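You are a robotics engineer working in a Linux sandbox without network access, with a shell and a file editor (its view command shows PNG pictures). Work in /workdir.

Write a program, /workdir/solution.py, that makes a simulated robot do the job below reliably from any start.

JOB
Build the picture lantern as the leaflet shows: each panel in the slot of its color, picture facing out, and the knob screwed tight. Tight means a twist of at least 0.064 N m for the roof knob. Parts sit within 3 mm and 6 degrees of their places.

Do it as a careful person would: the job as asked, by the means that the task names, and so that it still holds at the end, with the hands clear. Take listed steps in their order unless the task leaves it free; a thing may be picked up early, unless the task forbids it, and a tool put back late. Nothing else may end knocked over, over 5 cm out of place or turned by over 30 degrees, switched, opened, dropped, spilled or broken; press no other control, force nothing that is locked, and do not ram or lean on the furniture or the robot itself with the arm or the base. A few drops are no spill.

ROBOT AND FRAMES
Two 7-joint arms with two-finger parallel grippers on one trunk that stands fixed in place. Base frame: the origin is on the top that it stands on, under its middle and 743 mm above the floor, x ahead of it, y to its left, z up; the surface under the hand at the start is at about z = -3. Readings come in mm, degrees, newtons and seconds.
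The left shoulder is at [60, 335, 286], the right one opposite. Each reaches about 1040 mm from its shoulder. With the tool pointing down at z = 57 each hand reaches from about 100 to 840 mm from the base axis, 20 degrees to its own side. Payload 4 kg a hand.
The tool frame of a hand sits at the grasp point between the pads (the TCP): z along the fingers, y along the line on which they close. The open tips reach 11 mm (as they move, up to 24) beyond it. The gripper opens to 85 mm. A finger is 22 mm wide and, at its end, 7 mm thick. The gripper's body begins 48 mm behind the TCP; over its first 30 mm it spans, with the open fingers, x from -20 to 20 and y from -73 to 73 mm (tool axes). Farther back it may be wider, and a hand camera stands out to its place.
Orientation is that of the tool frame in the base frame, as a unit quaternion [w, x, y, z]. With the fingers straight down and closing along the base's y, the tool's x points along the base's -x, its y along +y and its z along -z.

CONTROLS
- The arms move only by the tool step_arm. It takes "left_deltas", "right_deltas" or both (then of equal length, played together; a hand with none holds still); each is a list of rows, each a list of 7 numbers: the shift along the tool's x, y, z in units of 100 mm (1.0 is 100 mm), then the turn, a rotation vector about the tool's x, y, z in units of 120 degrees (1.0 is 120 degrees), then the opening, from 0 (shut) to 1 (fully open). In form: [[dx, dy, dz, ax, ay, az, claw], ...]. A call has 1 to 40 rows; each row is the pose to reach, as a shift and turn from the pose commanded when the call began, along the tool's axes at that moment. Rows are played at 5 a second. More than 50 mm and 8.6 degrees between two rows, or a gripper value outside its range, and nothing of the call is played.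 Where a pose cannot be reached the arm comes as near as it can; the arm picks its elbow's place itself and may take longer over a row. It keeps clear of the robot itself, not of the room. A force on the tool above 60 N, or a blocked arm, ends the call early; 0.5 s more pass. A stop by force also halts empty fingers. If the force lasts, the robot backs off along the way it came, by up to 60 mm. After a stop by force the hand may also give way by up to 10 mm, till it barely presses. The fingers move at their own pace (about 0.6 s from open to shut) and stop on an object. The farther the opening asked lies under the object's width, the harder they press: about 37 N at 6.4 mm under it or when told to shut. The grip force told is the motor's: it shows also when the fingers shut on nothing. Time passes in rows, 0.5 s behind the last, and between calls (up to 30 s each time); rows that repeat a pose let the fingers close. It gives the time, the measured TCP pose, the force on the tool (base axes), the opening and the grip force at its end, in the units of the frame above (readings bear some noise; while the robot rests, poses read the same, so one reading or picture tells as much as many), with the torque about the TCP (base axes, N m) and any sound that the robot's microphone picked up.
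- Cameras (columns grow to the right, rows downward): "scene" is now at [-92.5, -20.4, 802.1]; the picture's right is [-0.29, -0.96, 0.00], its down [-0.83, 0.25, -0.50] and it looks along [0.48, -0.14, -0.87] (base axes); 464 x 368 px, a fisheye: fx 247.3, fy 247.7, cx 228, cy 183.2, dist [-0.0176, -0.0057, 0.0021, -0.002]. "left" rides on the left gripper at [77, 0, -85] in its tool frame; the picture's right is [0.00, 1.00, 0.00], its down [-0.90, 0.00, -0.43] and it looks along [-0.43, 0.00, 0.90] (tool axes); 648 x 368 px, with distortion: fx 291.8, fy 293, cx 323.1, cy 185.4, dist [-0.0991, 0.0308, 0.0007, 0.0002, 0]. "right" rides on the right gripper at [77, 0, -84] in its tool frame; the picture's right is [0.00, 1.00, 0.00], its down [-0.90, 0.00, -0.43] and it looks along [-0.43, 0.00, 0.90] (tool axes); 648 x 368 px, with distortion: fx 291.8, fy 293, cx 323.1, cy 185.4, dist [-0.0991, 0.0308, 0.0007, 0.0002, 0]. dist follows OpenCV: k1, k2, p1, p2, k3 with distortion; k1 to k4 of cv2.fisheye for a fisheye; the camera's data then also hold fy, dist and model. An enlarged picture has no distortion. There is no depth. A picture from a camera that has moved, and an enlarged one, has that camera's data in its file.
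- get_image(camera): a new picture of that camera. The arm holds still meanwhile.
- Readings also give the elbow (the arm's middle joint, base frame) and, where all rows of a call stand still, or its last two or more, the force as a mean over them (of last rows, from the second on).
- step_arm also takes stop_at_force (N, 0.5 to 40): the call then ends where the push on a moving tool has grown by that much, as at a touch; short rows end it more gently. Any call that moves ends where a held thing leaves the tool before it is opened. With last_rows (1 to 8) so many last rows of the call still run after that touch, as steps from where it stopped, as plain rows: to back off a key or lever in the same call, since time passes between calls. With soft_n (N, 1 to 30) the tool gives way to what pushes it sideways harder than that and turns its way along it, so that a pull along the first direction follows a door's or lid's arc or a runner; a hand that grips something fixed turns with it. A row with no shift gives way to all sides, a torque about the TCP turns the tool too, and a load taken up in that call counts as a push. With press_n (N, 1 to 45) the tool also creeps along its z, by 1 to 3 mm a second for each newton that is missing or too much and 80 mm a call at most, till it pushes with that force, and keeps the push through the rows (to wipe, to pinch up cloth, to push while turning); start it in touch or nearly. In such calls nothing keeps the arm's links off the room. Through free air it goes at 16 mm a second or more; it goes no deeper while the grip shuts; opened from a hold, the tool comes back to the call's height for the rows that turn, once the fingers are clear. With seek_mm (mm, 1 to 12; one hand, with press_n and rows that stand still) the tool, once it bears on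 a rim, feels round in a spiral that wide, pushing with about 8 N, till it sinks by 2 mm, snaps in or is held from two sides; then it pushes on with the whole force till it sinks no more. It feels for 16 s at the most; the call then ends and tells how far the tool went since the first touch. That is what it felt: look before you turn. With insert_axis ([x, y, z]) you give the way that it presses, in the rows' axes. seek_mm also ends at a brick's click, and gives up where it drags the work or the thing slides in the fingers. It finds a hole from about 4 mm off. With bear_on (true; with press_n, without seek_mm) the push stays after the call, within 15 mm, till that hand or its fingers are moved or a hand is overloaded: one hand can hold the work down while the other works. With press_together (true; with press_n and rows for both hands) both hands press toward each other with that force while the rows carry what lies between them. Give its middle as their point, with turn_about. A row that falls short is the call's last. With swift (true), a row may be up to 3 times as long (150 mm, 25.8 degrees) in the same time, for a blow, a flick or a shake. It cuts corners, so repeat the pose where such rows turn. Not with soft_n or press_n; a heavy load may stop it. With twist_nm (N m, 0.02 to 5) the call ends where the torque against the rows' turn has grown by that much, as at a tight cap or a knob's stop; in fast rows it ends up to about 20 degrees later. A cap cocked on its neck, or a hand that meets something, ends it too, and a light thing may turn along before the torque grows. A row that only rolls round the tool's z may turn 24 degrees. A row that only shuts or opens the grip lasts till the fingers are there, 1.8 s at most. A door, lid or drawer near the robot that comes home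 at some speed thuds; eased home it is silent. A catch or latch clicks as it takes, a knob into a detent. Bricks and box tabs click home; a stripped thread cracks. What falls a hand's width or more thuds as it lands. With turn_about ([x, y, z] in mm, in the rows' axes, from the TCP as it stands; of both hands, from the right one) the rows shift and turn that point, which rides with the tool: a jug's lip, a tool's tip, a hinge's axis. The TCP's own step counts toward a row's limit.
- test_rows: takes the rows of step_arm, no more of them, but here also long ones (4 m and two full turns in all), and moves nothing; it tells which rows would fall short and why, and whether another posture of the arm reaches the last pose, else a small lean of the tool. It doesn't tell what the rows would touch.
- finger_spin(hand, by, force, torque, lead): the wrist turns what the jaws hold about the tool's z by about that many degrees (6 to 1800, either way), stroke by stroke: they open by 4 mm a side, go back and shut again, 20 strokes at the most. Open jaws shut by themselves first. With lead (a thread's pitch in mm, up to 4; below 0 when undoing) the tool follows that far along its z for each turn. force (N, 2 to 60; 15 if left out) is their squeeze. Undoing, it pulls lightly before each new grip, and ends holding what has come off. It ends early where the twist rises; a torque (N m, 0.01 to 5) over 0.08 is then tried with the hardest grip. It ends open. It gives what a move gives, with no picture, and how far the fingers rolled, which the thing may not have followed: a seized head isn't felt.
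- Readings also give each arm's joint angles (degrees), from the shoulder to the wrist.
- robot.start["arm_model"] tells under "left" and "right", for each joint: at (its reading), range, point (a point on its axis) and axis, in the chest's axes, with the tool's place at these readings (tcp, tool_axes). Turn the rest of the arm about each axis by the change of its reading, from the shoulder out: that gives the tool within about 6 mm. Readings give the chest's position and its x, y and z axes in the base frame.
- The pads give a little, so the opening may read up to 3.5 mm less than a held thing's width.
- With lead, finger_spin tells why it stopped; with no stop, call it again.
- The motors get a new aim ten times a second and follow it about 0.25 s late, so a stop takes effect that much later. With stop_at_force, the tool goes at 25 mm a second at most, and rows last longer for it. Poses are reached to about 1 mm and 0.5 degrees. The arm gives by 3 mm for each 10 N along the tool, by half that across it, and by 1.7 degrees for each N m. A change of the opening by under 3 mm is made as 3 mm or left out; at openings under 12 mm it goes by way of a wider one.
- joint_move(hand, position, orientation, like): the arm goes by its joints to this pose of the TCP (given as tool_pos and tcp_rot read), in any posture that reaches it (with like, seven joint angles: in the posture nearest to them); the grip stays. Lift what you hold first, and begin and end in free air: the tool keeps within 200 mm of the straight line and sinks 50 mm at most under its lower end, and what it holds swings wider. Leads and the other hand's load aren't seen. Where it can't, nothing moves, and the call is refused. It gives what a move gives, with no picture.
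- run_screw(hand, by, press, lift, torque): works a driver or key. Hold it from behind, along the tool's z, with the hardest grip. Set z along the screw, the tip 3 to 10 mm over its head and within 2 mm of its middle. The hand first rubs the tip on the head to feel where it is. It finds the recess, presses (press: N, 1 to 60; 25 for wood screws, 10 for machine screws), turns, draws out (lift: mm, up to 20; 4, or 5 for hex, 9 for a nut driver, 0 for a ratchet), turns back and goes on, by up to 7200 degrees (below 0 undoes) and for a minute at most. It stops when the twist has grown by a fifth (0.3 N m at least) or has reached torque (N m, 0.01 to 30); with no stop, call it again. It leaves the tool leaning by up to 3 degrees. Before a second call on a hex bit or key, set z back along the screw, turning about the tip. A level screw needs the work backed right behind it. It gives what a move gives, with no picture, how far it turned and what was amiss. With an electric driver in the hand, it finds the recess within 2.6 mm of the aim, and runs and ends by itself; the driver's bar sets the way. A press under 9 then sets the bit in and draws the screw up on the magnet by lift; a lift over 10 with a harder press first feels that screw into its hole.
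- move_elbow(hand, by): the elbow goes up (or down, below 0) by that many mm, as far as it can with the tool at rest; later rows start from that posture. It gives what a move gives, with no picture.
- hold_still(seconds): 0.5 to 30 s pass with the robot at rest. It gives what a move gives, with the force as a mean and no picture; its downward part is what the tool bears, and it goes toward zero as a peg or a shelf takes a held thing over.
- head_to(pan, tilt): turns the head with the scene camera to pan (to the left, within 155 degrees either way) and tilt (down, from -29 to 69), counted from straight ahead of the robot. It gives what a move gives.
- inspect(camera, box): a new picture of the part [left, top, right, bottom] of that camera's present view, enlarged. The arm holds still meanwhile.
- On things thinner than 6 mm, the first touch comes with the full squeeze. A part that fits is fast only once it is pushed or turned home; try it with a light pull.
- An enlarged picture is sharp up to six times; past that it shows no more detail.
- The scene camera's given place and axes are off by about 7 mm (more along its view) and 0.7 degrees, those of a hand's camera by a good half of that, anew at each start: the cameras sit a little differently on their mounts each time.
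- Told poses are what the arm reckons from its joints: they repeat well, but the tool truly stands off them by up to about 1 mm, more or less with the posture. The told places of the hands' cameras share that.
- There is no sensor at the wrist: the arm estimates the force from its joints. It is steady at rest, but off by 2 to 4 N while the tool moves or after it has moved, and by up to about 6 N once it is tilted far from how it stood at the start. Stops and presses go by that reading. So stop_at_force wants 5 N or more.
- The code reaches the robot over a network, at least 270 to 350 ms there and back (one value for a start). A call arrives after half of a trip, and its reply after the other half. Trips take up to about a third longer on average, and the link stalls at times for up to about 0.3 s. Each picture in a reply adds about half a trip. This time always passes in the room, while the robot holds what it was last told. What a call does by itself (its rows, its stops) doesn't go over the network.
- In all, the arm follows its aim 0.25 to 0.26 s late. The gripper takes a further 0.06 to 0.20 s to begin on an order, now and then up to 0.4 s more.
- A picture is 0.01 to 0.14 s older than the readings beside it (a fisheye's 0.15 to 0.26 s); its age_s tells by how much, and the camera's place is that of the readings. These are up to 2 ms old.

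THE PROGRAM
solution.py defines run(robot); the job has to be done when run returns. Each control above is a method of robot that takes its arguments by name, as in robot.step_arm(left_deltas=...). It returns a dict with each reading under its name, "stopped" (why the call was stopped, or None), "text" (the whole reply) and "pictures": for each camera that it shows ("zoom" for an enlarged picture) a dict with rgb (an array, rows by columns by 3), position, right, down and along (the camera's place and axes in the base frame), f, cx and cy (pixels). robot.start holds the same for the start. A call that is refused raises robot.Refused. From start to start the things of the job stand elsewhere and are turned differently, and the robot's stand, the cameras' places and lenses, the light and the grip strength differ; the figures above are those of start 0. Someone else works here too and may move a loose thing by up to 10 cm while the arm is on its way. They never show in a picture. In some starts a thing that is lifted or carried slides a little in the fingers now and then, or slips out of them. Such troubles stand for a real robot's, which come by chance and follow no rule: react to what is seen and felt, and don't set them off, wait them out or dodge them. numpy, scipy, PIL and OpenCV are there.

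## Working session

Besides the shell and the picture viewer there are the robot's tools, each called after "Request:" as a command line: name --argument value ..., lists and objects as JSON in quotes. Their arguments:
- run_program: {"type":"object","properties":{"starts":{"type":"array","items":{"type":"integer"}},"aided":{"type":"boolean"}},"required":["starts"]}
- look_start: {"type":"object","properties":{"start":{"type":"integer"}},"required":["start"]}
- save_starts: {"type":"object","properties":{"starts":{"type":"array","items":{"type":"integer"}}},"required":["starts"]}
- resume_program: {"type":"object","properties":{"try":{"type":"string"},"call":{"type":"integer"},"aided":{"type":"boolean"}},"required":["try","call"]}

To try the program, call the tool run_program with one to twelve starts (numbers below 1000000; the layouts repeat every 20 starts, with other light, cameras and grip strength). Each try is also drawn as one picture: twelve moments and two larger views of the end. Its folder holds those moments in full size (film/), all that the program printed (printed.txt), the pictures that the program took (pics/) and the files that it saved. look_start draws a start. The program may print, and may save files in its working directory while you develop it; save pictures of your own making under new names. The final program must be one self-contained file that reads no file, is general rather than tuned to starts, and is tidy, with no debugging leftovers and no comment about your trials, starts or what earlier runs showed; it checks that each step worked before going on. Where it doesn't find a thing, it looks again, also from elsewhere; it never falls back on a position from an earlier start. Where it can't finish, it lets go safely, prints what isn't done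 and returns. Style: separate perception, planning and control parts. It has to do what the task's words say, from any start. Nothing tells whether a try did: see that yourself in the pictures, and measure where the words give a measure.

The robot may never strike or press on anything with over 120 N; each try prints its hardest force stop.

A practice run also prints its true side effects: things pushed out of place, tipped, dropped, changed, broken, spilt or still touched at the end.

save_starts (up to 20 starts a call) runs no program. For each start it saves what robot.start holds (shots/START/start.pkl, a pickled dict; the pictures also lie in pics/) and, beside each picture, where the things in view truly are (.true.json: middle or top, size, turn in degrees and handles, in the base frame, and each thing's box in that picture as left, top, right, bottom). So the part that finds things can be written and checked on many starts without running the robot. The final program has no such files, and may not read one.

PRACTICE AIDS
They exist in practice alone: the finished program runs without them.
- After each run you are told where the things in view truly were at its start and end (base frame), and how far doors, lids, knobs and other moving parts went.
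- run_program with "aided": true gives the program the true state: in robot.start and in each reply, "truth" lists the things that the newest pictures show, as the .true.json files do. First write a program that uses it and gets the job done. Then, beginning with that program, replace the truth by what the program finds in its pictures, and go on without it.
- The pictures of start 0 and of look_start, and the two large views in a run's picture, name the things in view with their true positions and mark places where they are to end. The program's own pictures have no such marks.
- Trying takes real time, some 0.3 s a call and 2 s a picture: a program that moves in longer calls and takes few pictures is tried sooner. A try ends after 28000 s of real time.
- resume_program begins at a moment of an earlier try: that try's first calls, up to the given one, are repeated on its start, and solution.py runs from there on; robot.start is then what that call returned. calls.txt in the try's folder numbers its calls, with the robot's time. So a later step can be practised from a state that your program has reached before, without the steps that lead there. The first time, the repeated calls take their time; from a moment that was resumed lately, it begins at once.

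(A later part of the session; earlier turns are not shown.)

```bash
cd /workdir; cat src/80_job.py
```

```text
# ======================================================================================
# The job
# ======================================================================================

class Lookout:
    """Finds and measures things, moving the cameras as needed."""

    def __init__(self, robot, arms, bench):
        self.arms, self.bench = arms, bench
        robot.head_to(pan=0, tilt=66)
        self.head = Camera(robot, "scene", robot.get_image(camera="scene")["pictures"]["scene"])

    @property
    def level(self):
        """The height of the board's top."""
        return 0.0 if self.bench.base.pose is None else self.bench.base.pose[2, 3]

    def other(self, arm):
        return next(other for other in self.arms.values() if other is not arm)

    def surroundings(self, arm, *without):
        known = self.bench.base.pose is not None
        return [self.other(arm).body] + (self.bench.obstacles(*without) + self.bench.verge if known else self.bench.standing())

    def send(self, arm, tool):
        arm.travel(tool, self.surroundings(arm), self.level + HEADROOM)

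    def park(self, *arms):
        for arm in arms or sorted(self.arms.values(), key=lambda arm: gap(arm.tool, arm.model.parked)[0]):
            if max(gap(arm.tool, arm.model.parked)) > 10:
                try:
                    self.send(arm, arm.model.parked)
                except Trouble:
                    arm.untangle()
                    arm.move([arm.model.parked])

    def aim(self, arm, subject, points, wish, partner=None):
        """Brings a hand's camera to bear on points of the subject; returns whether it got there."""
        screens = self.bench.standing(subject) + [self.other(arm).body]
        arm.opening = 85.0
        tools = plan_viewpoints(arm.model, arm.camera.mount, points, screens, self.surroundings(arm), wish, partner)
        for tool in itertools.islice(tools, 3):
            try:
                self.send(arm, tool)
                return True
            except Trouble:
                self.park(arm)
        return False

    def overviews(self, part):
        """Views of the table with the points to search round: from the head, and then from the hands."""
        grid = np.array(list(itertools.product((50, 220, 390), (85, 255, 425), [self.level + 15])))
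        yield [(self.head.look(np.array([230, 230 * side, self.level]), 270), grid * [1, side, 1]) for side in (1, -1)], self.head
        for x, y in itertools.product((250, 80, 400, -60), (-170, 170, -440, 440)):
            arm, centre = self.arms["left" if y > 0 else "right"], np.array([x, y, self.level + 15])
            self.park(self.other(arm))
            if self.aim(arm, part, centre + ring(80, 0, 8), (heading(centre - arm.model.shoulder), 65, 420)):
                yield [(arm.camera.look(centre, 190), centre + ring(115, 0, 4))], arm.camera

    def candidates(self, part, most_tilt=180):
        """Sightings of a part, each with its view: where it was last seen, then anywhere on the table."""
        def closer_look(camera, point):
            view = camera.look(point, part.shape.radius + 30)
            if view is not None:
                sighting = recognise(part, view, point, others, most_tilt)
                if sighting.merit > 0.42:
                    yield sighting, view

        others = self.bench.standing(part)
        if part.pose is not None:
            yield from (pair for pair in closer_look(self.head, part.middle) if pair[0].merit > 0.55)
        for views, camera in self.overviews(part):
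            matches = [match for view, points in views for point in points for match in search(part, view, point, 95, most_tilt)]
            spots = []
            for _, pose in sorted(matches, key=lambda match: -match[0] * self.likelihood(part, match[1])):
                middle = apply(pose, part.shape.middle)
                if all(norm(middle - spot) > part.shape.radius + 10 for spot in spots):
                    spots.append(middle)
            found = [pair for spot in spots[:4] for pair in closer_look(camera, spot)]
            yield from sorted(found, key=lambda pair: -pair[0].merit * self.likelihood(part, pair[0].pose))

    def likelihood(self, part, pose):
        """Lower for a pose in which the part would share its room with something else."""
        if part is self.bench.base:
            return 1.0
        middle = apply(pose, [part.shape.middle])
        bodies = self.bench.standing(part) + self.bench.verge
        return 0.7 if any(shape.distance(apply(inv(place), middle))[0] < 0 for shape, place in bodies) else 1.0

    def find_base(self):
        """Finds the base and the board, and learns from them how the cameras really sit."""
        bench, base = self.bench, self.bench.base
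        sighting, _ = next(self.candidates(base, most_tilt=15), (None, None))
        if sighting is None:
            raise Trouble("the base was not found")
        base.pose = levelled(sighting.pose)
        self.park()
        view = self.head.look(base.middle, 300)
        fits = [(fit_edges(FIXTURES, base.pose @ side, [view], [(STAND, np.eye(4))], 8, (5, 5, 10, 1, 1, 1)), side) for side in SIDES]
        board, bench.board_turn = max(fits, key=lambda pair: pair[0].support)
        for arm in self.arms.values():
            pairs = []
            for aside, elevation in ((-90, 88), (-80, 42), (0, 65), (80, 42), (90, 88)):
                azimuth = heading(base.middle - arm.model.shoulder) + aside * arm.model.mirror
                if self.aim(arm, base, apply(base.pose, ring(45, BASE_TOP, 8)), (azimuth, elevation, 280)):
                    hand_view = arm.camera.look(base.middle, 80)
                    sighting = recognise(base, hand_view, base.middle, [], most_tilt=15)
                    if sighting.edges > 0.7:
                        pairs.append((hand_view.told, sighting.pose))
            if len(pairs) < 3:
                raise Trouble(f"the {arm.side} camera did not see the base well")
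            arm.camera.correction, base.pose = calibrate(pairs)
            self.park(arm)
        self.head.correction = inv(view.told) @ bench.board @ inv(board.pose) @ view.told

    def take_stock(self, loose):
        """Notes where the base and the loose parts are now."""
        self.park()
        self.follow_base([part for part in self.bench.parts if part not in loose])
        for part in loose:
            if part.pose is None or self.has_moved(part):
                part.pose = self.locate(part)
                self.park()

    def follow_base(self, riders):
        """Takes note if the base has shifted, with the board and the parts that ride on it."""
        base = self.bench.base
        view = self.head.look(base.middle, 100)
        near = best_fit(base, [base.pose], [view], self.bench.standing(base), doubt=(8, 8, 0.01, 0.01, 0.01, 4))
        if near.edges < 0.55:
            far = (sighting for sighting, _ in self.candidates(base, most_tilt=15) if sighting.merit > 0.55)
            near = next(far, near)
            self.park()
        if near.edges >= 0.55:
            change = levelled(placed(near.pose, np.r_[near.pose[:2, 3], self.level])) @ inv(base.pose)
            for part in [base, *riders]:
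                part.pose = change @ (part.seat.pose if part.pose is None else part.pose)

    def has_moved(self, part):
        """Whether the head sees that the part is no longer where it was."""
        view, others = self.head.look(part.middle, part.shape.radius + 30), self.bench.standing(part)
        if view is None or not unhidden(part.middle[None], view.eye, others).all():
            return False
        return best_fit(part, [part.pose], [view], others, doubt=(2, 2, 2, 3, 3, 3), retries=2).merit < 0.5

    def locate(self, part):
        """The part's rough pose, or None."""
        sighting = self.look_in_racks(part) if part.shape is PANEL else None
        sighting = sighting or next(self.candidates(part), [None])[0]
        return sighting and sighting.pose

    def look_in_racks(self, panel):
        views = [self.head.look(apply(self.bench.board, [120, y, 40]), 100) for y in (-160, 160)]
        starts = [rack.pose @ shift(z=5) @ turn(y=lean) @ shift(z=-5) for rack in self.bench.racks() for lean in (-6, 0, 4)]
        sighting = best_fit(panel, starts, views, self.bench.standing(panel), doubt=(2, 2, 1, 1, 6, 1))
        return sighting if sighting.merit > 0.55 and sighting.paint > 0.6 else None

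    def examine(self, part):
        """Measures a loose part from two sides."""
        for rough, first_view in self.candidates(part):
            part.pose = rough.pose
            middle, others = part.middle, self.bench.standing(part)
            arm = min(self.arms.values(), key=lambda arm: arm.model.awkwardness(middle))
            self.park(self.other(arm))
            views, starts = [], [rough.pose]
            for aside in (50, -50):
                azimuth = heading(middle - arm.model.shoulder) + aside * arm.model.mirror
                if self.aim(arm, part, middle + ring(10, 0, 6), (azimuth, 48, 320), views[0].eye if views else None):
                    views.append(arm.camera.look(middle, part.shape.radius + 25))
                    starts.append(recognise(part, views[-1], middle, others).pose)
            views += [first_view] * (len(views) < 2)
            if part.shape is PANEL:
                starts += [start @ shift(z=80) @ turn(x=180) for start in starts]
            sighting = best_fit(part, starts, views, others, slack=0.2, retries=20)
            if sighting.merit > 0.42:
                flipped = part.shape is PANEL and picture_side(sighting.pose, views + [first_view], others) < 0
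                part.pose = sighting.pose @ turn(z=180 * flipped)
                return
            self.park()
        part.pose = None
        raise Trouble(f"the {part.name} was not found")

    def confirm(self, arm, part):
        """A last look from the hand that is about to take the part."""
        view = arm.camera.look(part.middle, part.shape.radius + 10)
        if view is not None:
            others = self.bench.standing(part) + [arm.body]
            sighting = best_fit(part, [part.pose], [view], others, doubt=(1, 1, 1, 0.5, 0.5, 0.5), retries=4)
            if sighting.edges < 0.45:
                raise Trouble(f"the {part.name} has moved")
            part.pose = sighting.pose

    def measure(self, part, holder, held=True):
        """Fits a part and its holder in the same views, so that the errors of the cameras' places cancel."""
        corners = np.vstack([apply(thing.pose, thing.shape.corners) for thing in (part, holder)])
        centre = (corners.min(axis=0) + corners.max(axis=0)) / 2
        cameras = [self.head] + [arm.camera for arm in self.arms.values() if norm(arm.camera.pose[:3, 3] - centre) < 480]
        views = [view for camera in cameras if (view := camera.look(centre, 0.9 * norm(corners - centre, axis=1).max()))]
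        hands = [arm.body for arm in self.arms.values()]
        others = self.bench.standing(holder) + hands
        doubt = (6, 6, 1 if holder.seat else 0.01, 0.05, 0.05, 3)
        pose = levelled(best_fit(holder, [holder.pose], views, others, doubt=doubt, slack=0.4, retries=4).pose)
        fits = [fit_edges(holder.shape, pose, [view], others, 2, (1, 1, 1, 0.1, 0.1, 0.2)) for view in views]
        if all(fit.support < 0.55 for fit in fits):
            raise Trouble(f"the {holder.name} is not where it was")
        holder.pose = pose
        for view, fit in zip(views, fits):
            if fit.support > 0.55:
                view.pose = holder.pose @ inv(fit.pose) @ view.pose
        if held:
            starts = [shift(z=-slide) @ part.pose for slide in np.arange(0, part.slide, 4)]
        else:
            starts = [part.pose, part.seat.facing(part).pose]
        others = self.bench.standing(part) + hands
        sighting = best_fit(part, starts, views, others, doubt=np.repeat([5, part.shape.radius / 13], 3))
        if sighting.edges < 0.45:
            raise Trouble(f"the {part.name} is not where it should be")
        part.pose = sighting.pose


class Builder:
    def __init__(self, robot):
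        self.robot, self.bench = robot, Bench()
        self.arms = {side: Arm(robot, side) for side in HANDS}
        self.lookout = Lookout(robot, self.arms, self.bench)
        self.pending = list(self.bench.parts)
        self.failures = []

    def build(self):
        self.lookout.park()
        self.lookout.find_base()
        while self.pending:
            self.install(self.pending[0])
            self.pending.pop(0)
            self.failures.clear()

    def install(self, part):
        for attempt in range(16):
            try:
                if attempt and part is self.bench.knob:
                    self.install(self.bench.roof)
                self.lookout.take_stock(self.pending)
                if self.transfer(part):
                    return
            except Trouble as trouble:
                print(f"Trying again: {trouble}.")
                self.let_go(part)
        raise Trouble(f"the {part.name} could not be fitted")

    def transfer(self, part):
        """Takes a part to its seat or to a place on the way there; returns whether it is seated."""
        bench, lookout = self.bench, self.lookout
        lookout.examine(part)
        if part.seat.misfit(part)[0] < 5 and part is not bench.knob and self.is_seated(part):
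            return True
        models = {side: arm.model for side, arm in self.arms.items()}
        plan = TransferPlanner(part, bench, models, grips_of(part), self.failures).plan()
        if plan is None:
            raise Trouble(f"no hand can get at the {part.name}")
        arm, place = self.arms[plan.side], plan.place
        self.failures.append((plan.side, part.pose @ plan.grip.tool))
        lookout.park(lookout.other(arm))
        self.pick(arm, part, plan.grip)
        if place.final and part is bench.knob:
            self.deliver(arm, part, Place(place.holder, place.offset @ shift(z=THREAD_LENGTH), 1))
            self.tighten(arm)
        else:
            self.deliver(arm, part, place)
        self.release(arm)
        if place.final and not self.is_seated(part):
            raise Trouble(f"the {part.name} does not sit right")
        self.failures.pop()
        return place.final

    def is_seated(self, part):
        """Whether the part is seen to sit in its holder, and that holder in its own."""
        holder = part.seat.holder
        self.lookout.measure(part, holder, held=False)
        return part.seat.holds(part) and (holder.seat is None or self.is_seated(holder))

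    def pick(self, arm, part, grip):
        arm.opening, standoff = grip.opening, part.pose @ grip.tool @ shift(z=-STANDOFF)
        try:
            self.lookout.send(arm, standoff)
        except Trouble:
            self.lookout.park(arm)
            self.lookout.send(arm, standoff)
        self.lookout.confirm(arm, part)
        if arm.feel_to(part.pose @ grip.tool) > 4:
            raise Trouble(f"the {arm.side} hand met something on its way to the {part.name}")
        arm.set_opening(grip.width - 10)
        if not arm.loaded or abs(arm.width - grip.width) > 3.5:
            arm.set_opening(grip.opening)
            raise Trouble(f"the {arm.side} hand did not get hold of the {part.name}")
        part.pose = arm.tool @ inv(grip.tool)

    def deliver(self, arm, part, place):
        beside, _, turned = place.misfit(part)
        if beside > 3 or turned > 10:
            self.carry(arm, part, place)
        if place.depth:
            self.insert(arm, part, place)
        else:
            self.guide(arm, part, [shift(z=-3) @ place.pose], pace=4, stop_at_force=6)

    def guide(self, arm, part, poses, **options):
        """Leads the held part through the poses."""
        hold = inv(part.pose) @ arm.tool
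        arm.follow([pose @ hold for pose in poses], **options)
        self.keep_track(arm, part, hold)

    def keep_track(self, arm, part, hold):
        part.pose = arm.tool @ inv(hold)
        if not arm.loaded:
            part.pose = fallen(part, self.bench)
            raise Trouble(f"the {part.name} slipped out of the fingers")

    def carry(self, arm, part, place):
        self.guide(arm, part, [lifted(part.pose)], pace=9)
        hold, over = inv(part.pose) @ arm.tool, hovering(part, place)
        load = [(part.shape, inv(over @ hold) @ shift(z=-slide) @ over) for slide in (0, part.slide / 2)]
        try:
            arm.travel(over @ hold, self.lookout.surroundings(arm, part), self.lookout.level, load)
        finally:
            self.keep_track(arm, part, hold)

    def insert(self, arm, part, place):
        """Lines the held part up with its place under the eyes of all cameras, and eases it in."""
        watcher = self.lookout.other(arm)
        points = apply(place.pose @ shift(z=place.depth + 3), np.vstack(list(part.paint.values())))
        self.lookout.aim(watcher, part, points, (80 * watcher.model.mirror, 38, 380), arm.camera.pose[:3, 3])
        for count in range(20):
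            self.lookout.measure(part, place.holder)
            if place.holds(part):
                return
            beside, above, turned = place.misfit(part)
            start, *way = way_in(place.facing(part))
            if above < place.depth + 1:
                self.guide(arm, part, [shift(z=place.depth + 3 - above) @ part.pose], pace=4)
            elif beside > 0.8 + count / 30 or turned > max(1.5, 70 / part.shape.radius) or above > place.depth + 6:
                self.guide(arm, part, [shift(z=5) @ start, start], pace=5, stop_at_force=8)
            else:
                self.guide(arm, part, way, pace=2, stop_at_force=6)
        raise Trouble(f"the {part.name} did not go in")

    def tighten(self, arm):
        """Screws the knob down until it has taken the full twist twice, and then turns the roof square again."""
        knob, roof = self.bench.knob, self.bench.roof
        roll, twists = heading(-arm.tool[:3, 0]), 0
        for stroke in range(30):
            twists = twists + 1 if arm.screw() else 0
            self.lookout.measure(knob, roof)
            over = shift(*apply(knob.pose, (finger_reach(25) + 3.5) * UP))
            arm.move([over @ turn(z=roll + back) @ DOWN for back in (-45, 60)])
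            if twists == 2 or knob.seat.misfit(knob)[1] > max(THREAD_LENGTH + 1 - stroke * THREAD_PITCH / 4, 2):
                break
        if twists < 2 or not knob.seat.holds(knob):
            raise Trouble("the knob does not run down its thread")
        arm.set_opening(15)
        for _ in range(3):
            self.lookout.measure(roof, self.bench.base)
            if max(roof.seat.misfit(roof)) < 1.2:
                break
            self.guide(arm, roof, [roof.seat.facing(roof).pose] * 2, stop_at_force=8)

    def release(self, arm):
        arm.set_opening(arm.width + 11)
        arm.follow([arm.tool @ shift(z=-STANDOFF)], pace=12)

    def let_go(self, part):
        """After a mishap: puts down what a hand still holds, and draws the hands back."""
        for arm in self.arms.values():
            if arm.loaded and not (part is self.bench.knob and max(part.seat.misfit(part)) < THREAD_LENGTH + 2):
                self.set_aside(arm, part)
            if arm.loaded:
                self.release(arm)
            elif arm.tool[2, 3] < self.lookout.level + HEADROOM - 5:
                arm.follow([arm.tool @ shift(z=-STANDOFF)], pace=12)

    def set_aside(self, arm, part):
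        try:
            self.lookout.park(self.lookout.other(arm))
            grip = Grip(inv(part.pose) @ arm.tool, arm.width, arm.width, 0)
            if plan := TransferPlanner(part, self.bench, {arm.side: arm.model}, [grip]).plan(first_stage=1):
                self.deliver(arm, part, plan.place)
                return
        except Trouble as trouble:
            print(f"Lowering the {part.name} where it is: {trouble}.")
        if arm.loaded:
            arm.follow([placed(arm.tool, np.r_[arm.tool[:2, 3], self.lookout.level])], pace=5, stop_at_force=6)


def run(robot):
    builder = Builder(robot)
    try:
        builder.build()
    except Trouble as trouble:
        print(f"Stopped: {trouble}. Not done: {', '.join(part.name for part in builder.pending)}.")
    try:
        builder.lookout.park()
    except Trouble as trouble:
        print(f"The hands could not be parked: {trouble}.")
```

```bash
cd /workdir; cat src/10_geometry.py src/20_models.py src/25_parts.py
```

```text
"""Builds the picture lantern: tea light, four panels, roof and knob, in the leaflet's order.

Lengths are in mm and angles in degrees. A pose is a 4 x 4 matrix in the robot's base frame.
The file has six parts: geometry, models, perception, planning, control and the job itself.
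"""
import itertools
from dataclasses import dataclass, replace
from functools import lru_cache

import cv2
import numpy as np
from scipy.optimize import least_squares
from scipy.spatial import ConvexHull
from scipy.spatial.transform import Rotation

# ======================================================================================
# Geometry
# ======================================================================================

UP = np.array([0.0, 0.0, 1.0])
norm = np.linalg.norm
inv = np.linalg.inv


def shift(x=0.0, y=0.0, z=0.0):
    pose = np.eye(4)
    pose[:3, 3] = x, y, z
    return pose


def turn(x=0.0, y=0.0, z=0.0):
    """The turn by a rotation vector."""
    pose = np.eye(4)
    pose[:3, :3] = cv2.Rodrigues(np.radians([x, y, z]))[0]
    return pose


def turn_vector(pose):
    return Rotation.from_matrix(pose[:3, :3]).as_rotvec(degrees=True)


def apply(pose, points):
    return np.asarray(points, float) @ pose[:3, :3].T + pose[:3, 3]


def placed(pose, position):
    """The same orientation at another position."""
    return shift(*(position - pose[:3, 3])) @ pose


def nudge(step):
    """The pose of a small step: three shifts, then three turns."""
    return shift(*step[:3]) @ turn(*step[3:])


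def step_between(a, b):
    """The step from pose a to pose b in the axes of a."""
    relative = inv(a) @ b
    return np.r_[relative[:3, 3], turn_vector(relative)]


def gap(a, b):
    """Distance and angle between two poses."""
    step = step_between(a, b)
    return norm(step[:3]), norm(step[3:])


def unit(vector):
    return vector / (norm(vector, axis=-1, keepdims=True) + 1e-12)


def angle(a, b):
    return np.degrees(np.arctan2(norm(np.cross(a, b)), np.dot(a, b)))


def swing(a, b):
    """The shortest turn that takes direction a to direction b."""
    return turn(*unit(np.cross(a, b)) * angle(a, b))


def heading(vector):
    return np.degrees(np.arctan2(vector[..., 1], vector[..., 0]))


def zenith(vector):
    return np.degrees(np.arctan2(norm(vector[..., :2], axis=-1), vector[..., 2]))


def tilt(pose):
    return zenith(pose[..., :3, 2])


def levelled(pose):
    return shift(*pose[:3, 3]) @ turn(z=heading(pose[:3, 0]))


def wrap(degrees):
    return (degrees + 180) % 360 - 180


class Solid:
    """A convex body: its face planes, and its edges with the normals of the faces beside them."""

    def __init__(self, corners):
        self.corners = np.asarray(corners, float)
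        hull = ConvexHull(self.corners)
        self.planes = np.unique(hull.equations.round(5) + 0.0, axis=0)
        self.edges = []
        for face, neighbours in enumerate(hull.neighbors):
            for opposite, other in enumerate(neighbours):
                normals = hull.equations[[face, other], :3]
                if face < other and normals[0] @ normals[1] < 0.99999:
                    ends = self.corners[np.delete(hull.simplices[face], opposite)]
                    self.edges.append((*ends, *normals))

    def distance(self, points):
        """Signed distance of points; it errs on the low side beside edges."""
        return (points @ self.planes[:, :3].T + self.planes[:, 3]).max(axis=1)

    def hides(self, points, eye, margin):
        """Whether the body, grown by the margin, cuts the lines from the points to an eye outside it."""
        start = points @ self.planes[:, :3].T + self.planes[:, 3] - margin
        end = self.planes[:, :3] @ eye + self.planes[:, 3] - margin
        crossing = start / (start - end + 1e-12)
        enters = np.where(start > 0, crossing, 0).max(axis=1)
        leaves = np.where(end > 0, crossing, 1).min(axis=1)
        return (enters < leaves) & ~((start > 0) & (end > 0)).any(axis=1) & (end > 0).any()


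def box(xs, ys, zs, pose=np.eye(4)):
    return Solid(apply(pose, list(itertools.product(xs, ys, zs))))


def ring(radius, z, sides):
    angles = 2 * np.pi * (np.arange(sides) + 0.5) / sides
    return np.c_[radius * np.cos(angles), radius * np.sin(angles), np.full(sides, z)]


def rings(sides, *profile):
    return np.vstack([ring(radius, z, sides) for radius, z in profile])


def lathe(profile, sides):
    """A body of regular polygons, from (corner radius, height) pairs."""
    return Solid(rings(sides, *profile))


def square(profile):
    """A body of squares, from (half width, height) pairs."""
    return lathe([(half * np.sqrt(2), z) for half, z in profile], 4)


def rounded_plate(half_x, half_y, radius, zs):
    corner = np.vstack([ring(radius / np.cos(np.pi / 32), z, 32) @ turn(z=180 / 32)[:3, :3] for z in zs])
    middles = itertools.product((radius - half_x, half_x - radius), (radius - half_y, half_y - radius), [0])
    return Solid(np.vstack([corner + middle for middle in middles]).round(6))


def outline(corners, normal):
    """Edges drawn round a patch or an opening in a face."""
    return [(a, b, normal, normal) for a, b in zip(corners, np.roll(corners, -1, axis=0))]


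def rectangle(xs, ys, pose):
    corners = [(xs[i], ys[j], 0) for i, j in ((0, 0), (1, 0), (1, 1), (0, 1))]
    return outline(apply(pose, corners), pose[:3, 2])


class Shape:
    """Convex bodies and drawn outlines, with points spread along all their edges."""

    def __init__(self, solids, outlines=(), spacing=1.5):
        self.solids = solids
        corners = np.vstack([solid.corners for solid in solids])
        self.corners = corners[ConvexHull(corners).vertices]
        self.middle = (corners.min(axis=0) + corners.max(axis=0)) / 2
        self.radius = norm(corners - self.middle, axis=1).max()
        a, b, first, second = np.array([e for s in solids for e in s.edges] + list(outlines)).swapaxes(0, 1)
        counts = np.maximum(1, np.round(norm(b - a, axis=1) / spacing)).astype(int)
        edge = np.repeat(np.arange(len(a)), counts)
        along = np.concatenate([(np.arange(n) + 0.5) / n for n in counts])
        self.points = a[edge] + (b - a)[edge] * along[:, None]
        self.tangents = unit(b - a)[edge]
        self.normals = np.stack([first[edge], second[edge]])
        self.probes = np.vstack([corners, self.points[:: max(1, round(4 / spacing))]])
        bend = (first * second).sum(axis=1)[edge]
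        self.crisp = (bend < np.cos(np.radians(35))) | (bend > 0.999995)

    def distance(self, points):
        return np.min([solid.distance(points) for solid in self.solids], axis=0)

    def hides(self, points, eye, margin):
        return np.any([solid.hides(points, eye, margin) for solid in self.solids], axis=0)

    def visible(self, eye):
        """Indices of the points on the creases, outlines and silhouettes that the eye sees."""
        facing = (self.normals * (eye - self.points)).sum(axis=2) > 0
        shown = np.flatnonzero((facing[0] != facing[1]) | (facing[0] & self.crisp))
        return shown[~self.hides(self.points[shown], eye, -0.05)]


def clearance(shape, pose, bodies, enough=30.0):
    """The least distance from a shape to the (shape, pose) bodies, as far as it is under enough."""
    least = enough
    for other, place in bodies:
        relative = inv(place) @ pose
        if other.distance(apply(relative, [shape.middle]))[0] < shape.radius + least:
            least = min(least, other.distance(apply(relative, shape.probes)).min(),
                        shape.distance(apply(inv(relative), other.probes)).min())
    return least


# ======================================================================================
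# Models: the kit and the robot
# ======================================================================================
# Every part has its origin in the middle of its foot and z up. A panel's picture faces its +x.
# The board carries the base; in their common frame x points from the base to the racks.

BASE_TOP = 18.0
SIDES = [turn(z=90 * k) for k in range(4)]
SLOTS = {"orange": SIDES[0], "blue": SIDES[1], "yellow": SIDES[3], "green": SIDES[2]}  # in the leaflet's order
BASE = Shape(
    [rounded_plate(47, 47, 6.4, (0, BASE_TOP))] + [box((40.6, 47.4), (-18, 18), (11, 18.3), side) for side in SIDES],
    outline(ring(18.6, BASE_TOP, 64), UP)
    + [edge for side in SIDES for edge in rectangle((33.85, 38.2), (-33.2, 33.2), side @ shift(z=BASE_TOP))])
JIG = Shape([box((47.5, 52.5), (-28, 28), (0, 6), side) for side in SIDES], spacing=4)
RACK = Shape([rounded_plate(6.6, 37.6, 3, (0, 10))], rectangle((-2.6, 2.6), (-33.6, 33.6), shift(z=10)))
RACKS = [shift(120, y) for y in (-210, -105, 105, 210)]
BOARD = Shape([box((-70, 170), (-270, 270), (-8, 0))], spacing=8)
FIXTURES = Shape(BOARD.solids + BASE.solids + [Solid(apply(rack, RACK.corners)) for rack in RACKS], spacing=4)
PANEL = Shape([box((-2, 2), (-33, 33), (0, 80))],
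              [edge for side in SIDES[::2] for edge in rectangle((-75, -16.5), (-28, 28), side @ shift(2) @ turn(y=90))])
LIGHT = Shape([lathe([(18, 0), (18, 18.3)], 48), lathe([(2.6, 18.3), (4.4, 24.5), (2.9, 31.3), (0.6, 37)], 16)])
ROOF = Shape([square([(29.5, 0), (33.5, 6), (33.5, 9)]), square([(46, 9), (46, 12), (12.7, 29.4)]),
              square([(12.7, 29), (12.7, 44.8)]), lathe([(3.9, 44.8), (3.9, 52), (2.9, 53)], 16)])
KNOB = Shape([lathe([(13, 0), (13, 11.5), (11.3, 17.4), (5.7, 22.7), (0.3, 23.7)], 12)],
             outline(ring(4.3, 0, 16), -UP), spacing=0.8)
THREAD_LENGTH, THREAD_PITCH = 7.6, 1.25
KNOB_TORQUE = 0.13  # N m; about twice what the job asks for

TABLE = Shape([box((-700, 700), (-900, 900), (-60, -8))], spacing=200)
# Room that is left to whatever stands behind and beside the board.
VERGE = Shape([Solid([(x, y, z) for y in (-450, 450) for x, z in ((176, -8), (335, 272), (700, 272), (700, -8))]),
               box((50, 400), (305, 700), (-8, 115)), box((40, 400), (-700, -300), (-8, 55))], spacing=60)

STAND = Shape([lathe([(54, -10), (54, 70)], 12), box((-115, 82), (-24, 24), (65, 118)),
               Solid(np.vstack([ring(24, 110, 8), ring(24, 700, 8) - [110, 0, 0]]))]
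              + [Solid(np.vstack([ring(66, z, 12) + [60, y, 0] for z in (-10, 760)])) for y in (-332, 332)], spacing=12)
DOWN = turn(y=180)
HANDS = {"left": 1, "right": -1}


def finger_reach(opening):
    """How far the finger tips stand out beyond the TCP."""
    return float(np.interp(opening, [12, 25, 35, 47, 64, 75, 85], [24.6, 24.3, 23.5, 22.0, 18.3, 15.2, 11.5]))


@lru_cache(maxsize=None)
def gripper(opening):
    """The hand in its tool frame, at an opening in whole mm."""
    half, tip = opening / 2, finger_reach(opening)
    solids = [box((-20, 20), (-40, 40), (-85, -48)), box((-52, 92), (-22, 22), (-130, -76)),
              box((0, 76), (-46, 46), (-153, -127)), lathe([(42, -78), (42, -200), (52, -350)], 8)]
    for side in SIDES[::2]:
        links = [(x, y, z) for x in (-20, 20) for y, z in ((half + 1, tip - 40), (half + 24, tip - 40),
                                                             (half + 31, tip - 50), (5, -80), (66, -80), (66, -62))]
        solids += [box((-11, 11), (half, half + 7.5), (tip - 40, tip), side),
                   box((-8, 8), (half + 7, half + 15), (tip - 42, tip - 7), side), Solid(apply(side, links))]
    return Shape(solids, spacing=4)


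@dataclass(eq=False)
class Part:
    name: str
    shape: Shape
    paint: dict  # for each colour, the most telling first, points inside the part that show it
    folds: int  # how often it looks the same in one turn about z; 0 if it is round
    seat: "Place" = None
    pose: np.ndarray = None  # where it was last seen

    @property
    def body(self):
        return self.shape, self.pose

    @property
    def middle(self):
        return apply(self.pose, self.shape.middle)

    @property
    def slide(self):
        """How far it can sink in the fingers before it falls."""
        return min(0.7 * self.shape.radius, 34)


@dataclass
class Place:
    """Where a part is to stand: a pose in the frame of its holder, and how deep it goes into that."""
    holder: Part
    offset: np.ndarray
    depth: float = 0.0
    final: bool = False  # whether the part is to stay there

    @property
    def pose(self):
        return self.holder.pose @ self.offset

    def turned(self, degrees):
        return replace(self, offset=self.offset @ turn(z=degrees))

    def facing(self, part):
        """This place in the one of its right turns that is nearest to the part's."""
        degrees = heading((inv(self.pose) @ part.pose)[:3, 0])
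        step = {0: 0.01, 4: 90}.get(part.folds, 360)
        return self.turned(step * round(degrees / step))

    def misfit(self, part):
        """How far the part's foot is beside and above this place, and by how much the part is turned from it."""
        step = step_between(self.facing(part).pose, part.pose)
        return norm(step[:2]), step[2], norm(step[3:])

    def holds(self, part):
        beside, above, turned = self.misfit(part)
        return beside < 2.4 and -4 < above < 2.1 and turned < 5


class Bench:
    """The kit, and what is known of where its parts are."""

    def __init__(self):
        mark = np.linspace((43.8, -14, 17.5), (43.8, 14, 17.5), 6)
        marks = {colour: apply(side, mark) for colour, side in SLOTS.items()}
        corners = [(0, -30.5, 13), (0, 30.5, 13), (0, 30.5, 77.5), (0, -30.5, 77.5), (0, -30.5, 13)]
        frame = np.vstack([np.linspace(a, b, 6, endpoint=False) for a, b in itertools.pairwise(corners)])
        pane = apply(shift(z=46) @ turn(y=90), ring(22, 0, 12))
        self.base = base = Part("base", BASE, marks | {"brown": ring(27, 17, 12)}, 1)
        self.light = Part("tea light", LIGHT, {"amber": rings(4, (1.5, 24), (1.5, 28)), "white": rings(10, (14, 5), (14, 15))},
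                          0, Place(base, shift(z=13), 5, True))
        self.panels = [Part(f"{colour} panel", PANEL, {colour: frame, "beige": pane}, 2,
                            Place(base, side @ shift(36, 0, 4), 14, True)) for colour, side in SLOTS.items()]
        self.roof = Part("roof", ROOF, {"brown": rings(8, (44, 10), (32, 15), (12, 36))},
                         4, Place(base, shift(z=75), 9, True))
        self.knob = Part("knob", KNOB, {"amber": rings(7, (10, 3), (10, 12), (5, 19))},
                         0, Place(self.roof, shift(z=45.4), THREAD_LENGTH, True))
        self.parts = [self.light, *self.panels, self.roof, self.knob]
        self.board_turn = np.eye(4)

    @property
    def board(self):
        return self.base.pose @ self.board_turn

    def racks(self):
        return [Part("rack", RACK, {}, 2, pose=self.board @ rack) for rack in RACKS]

    def standing(self, *without):
        """The bodies that can hide something."""
        things = [self.base, *self.parts, *self.racks()] if self.base.pose is not None else []
        return [(STAND, np.eye(4))] + [thing.body for thing in things if thing.pose is not None and not any(
            thing is other or (thing.name == other.name and gap(thing.pose, other.pose)[0] < 30) for other in without)]

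    def obstacles(self, *without):
        return self.standing(*without) + self.ground

    @property
    def ground(self):
        return [(shape, self.board) for shape in (TABLE, BOARD, JIG)]

    @property
    def verge(self):
        return [(VERGE, self.board)]
```

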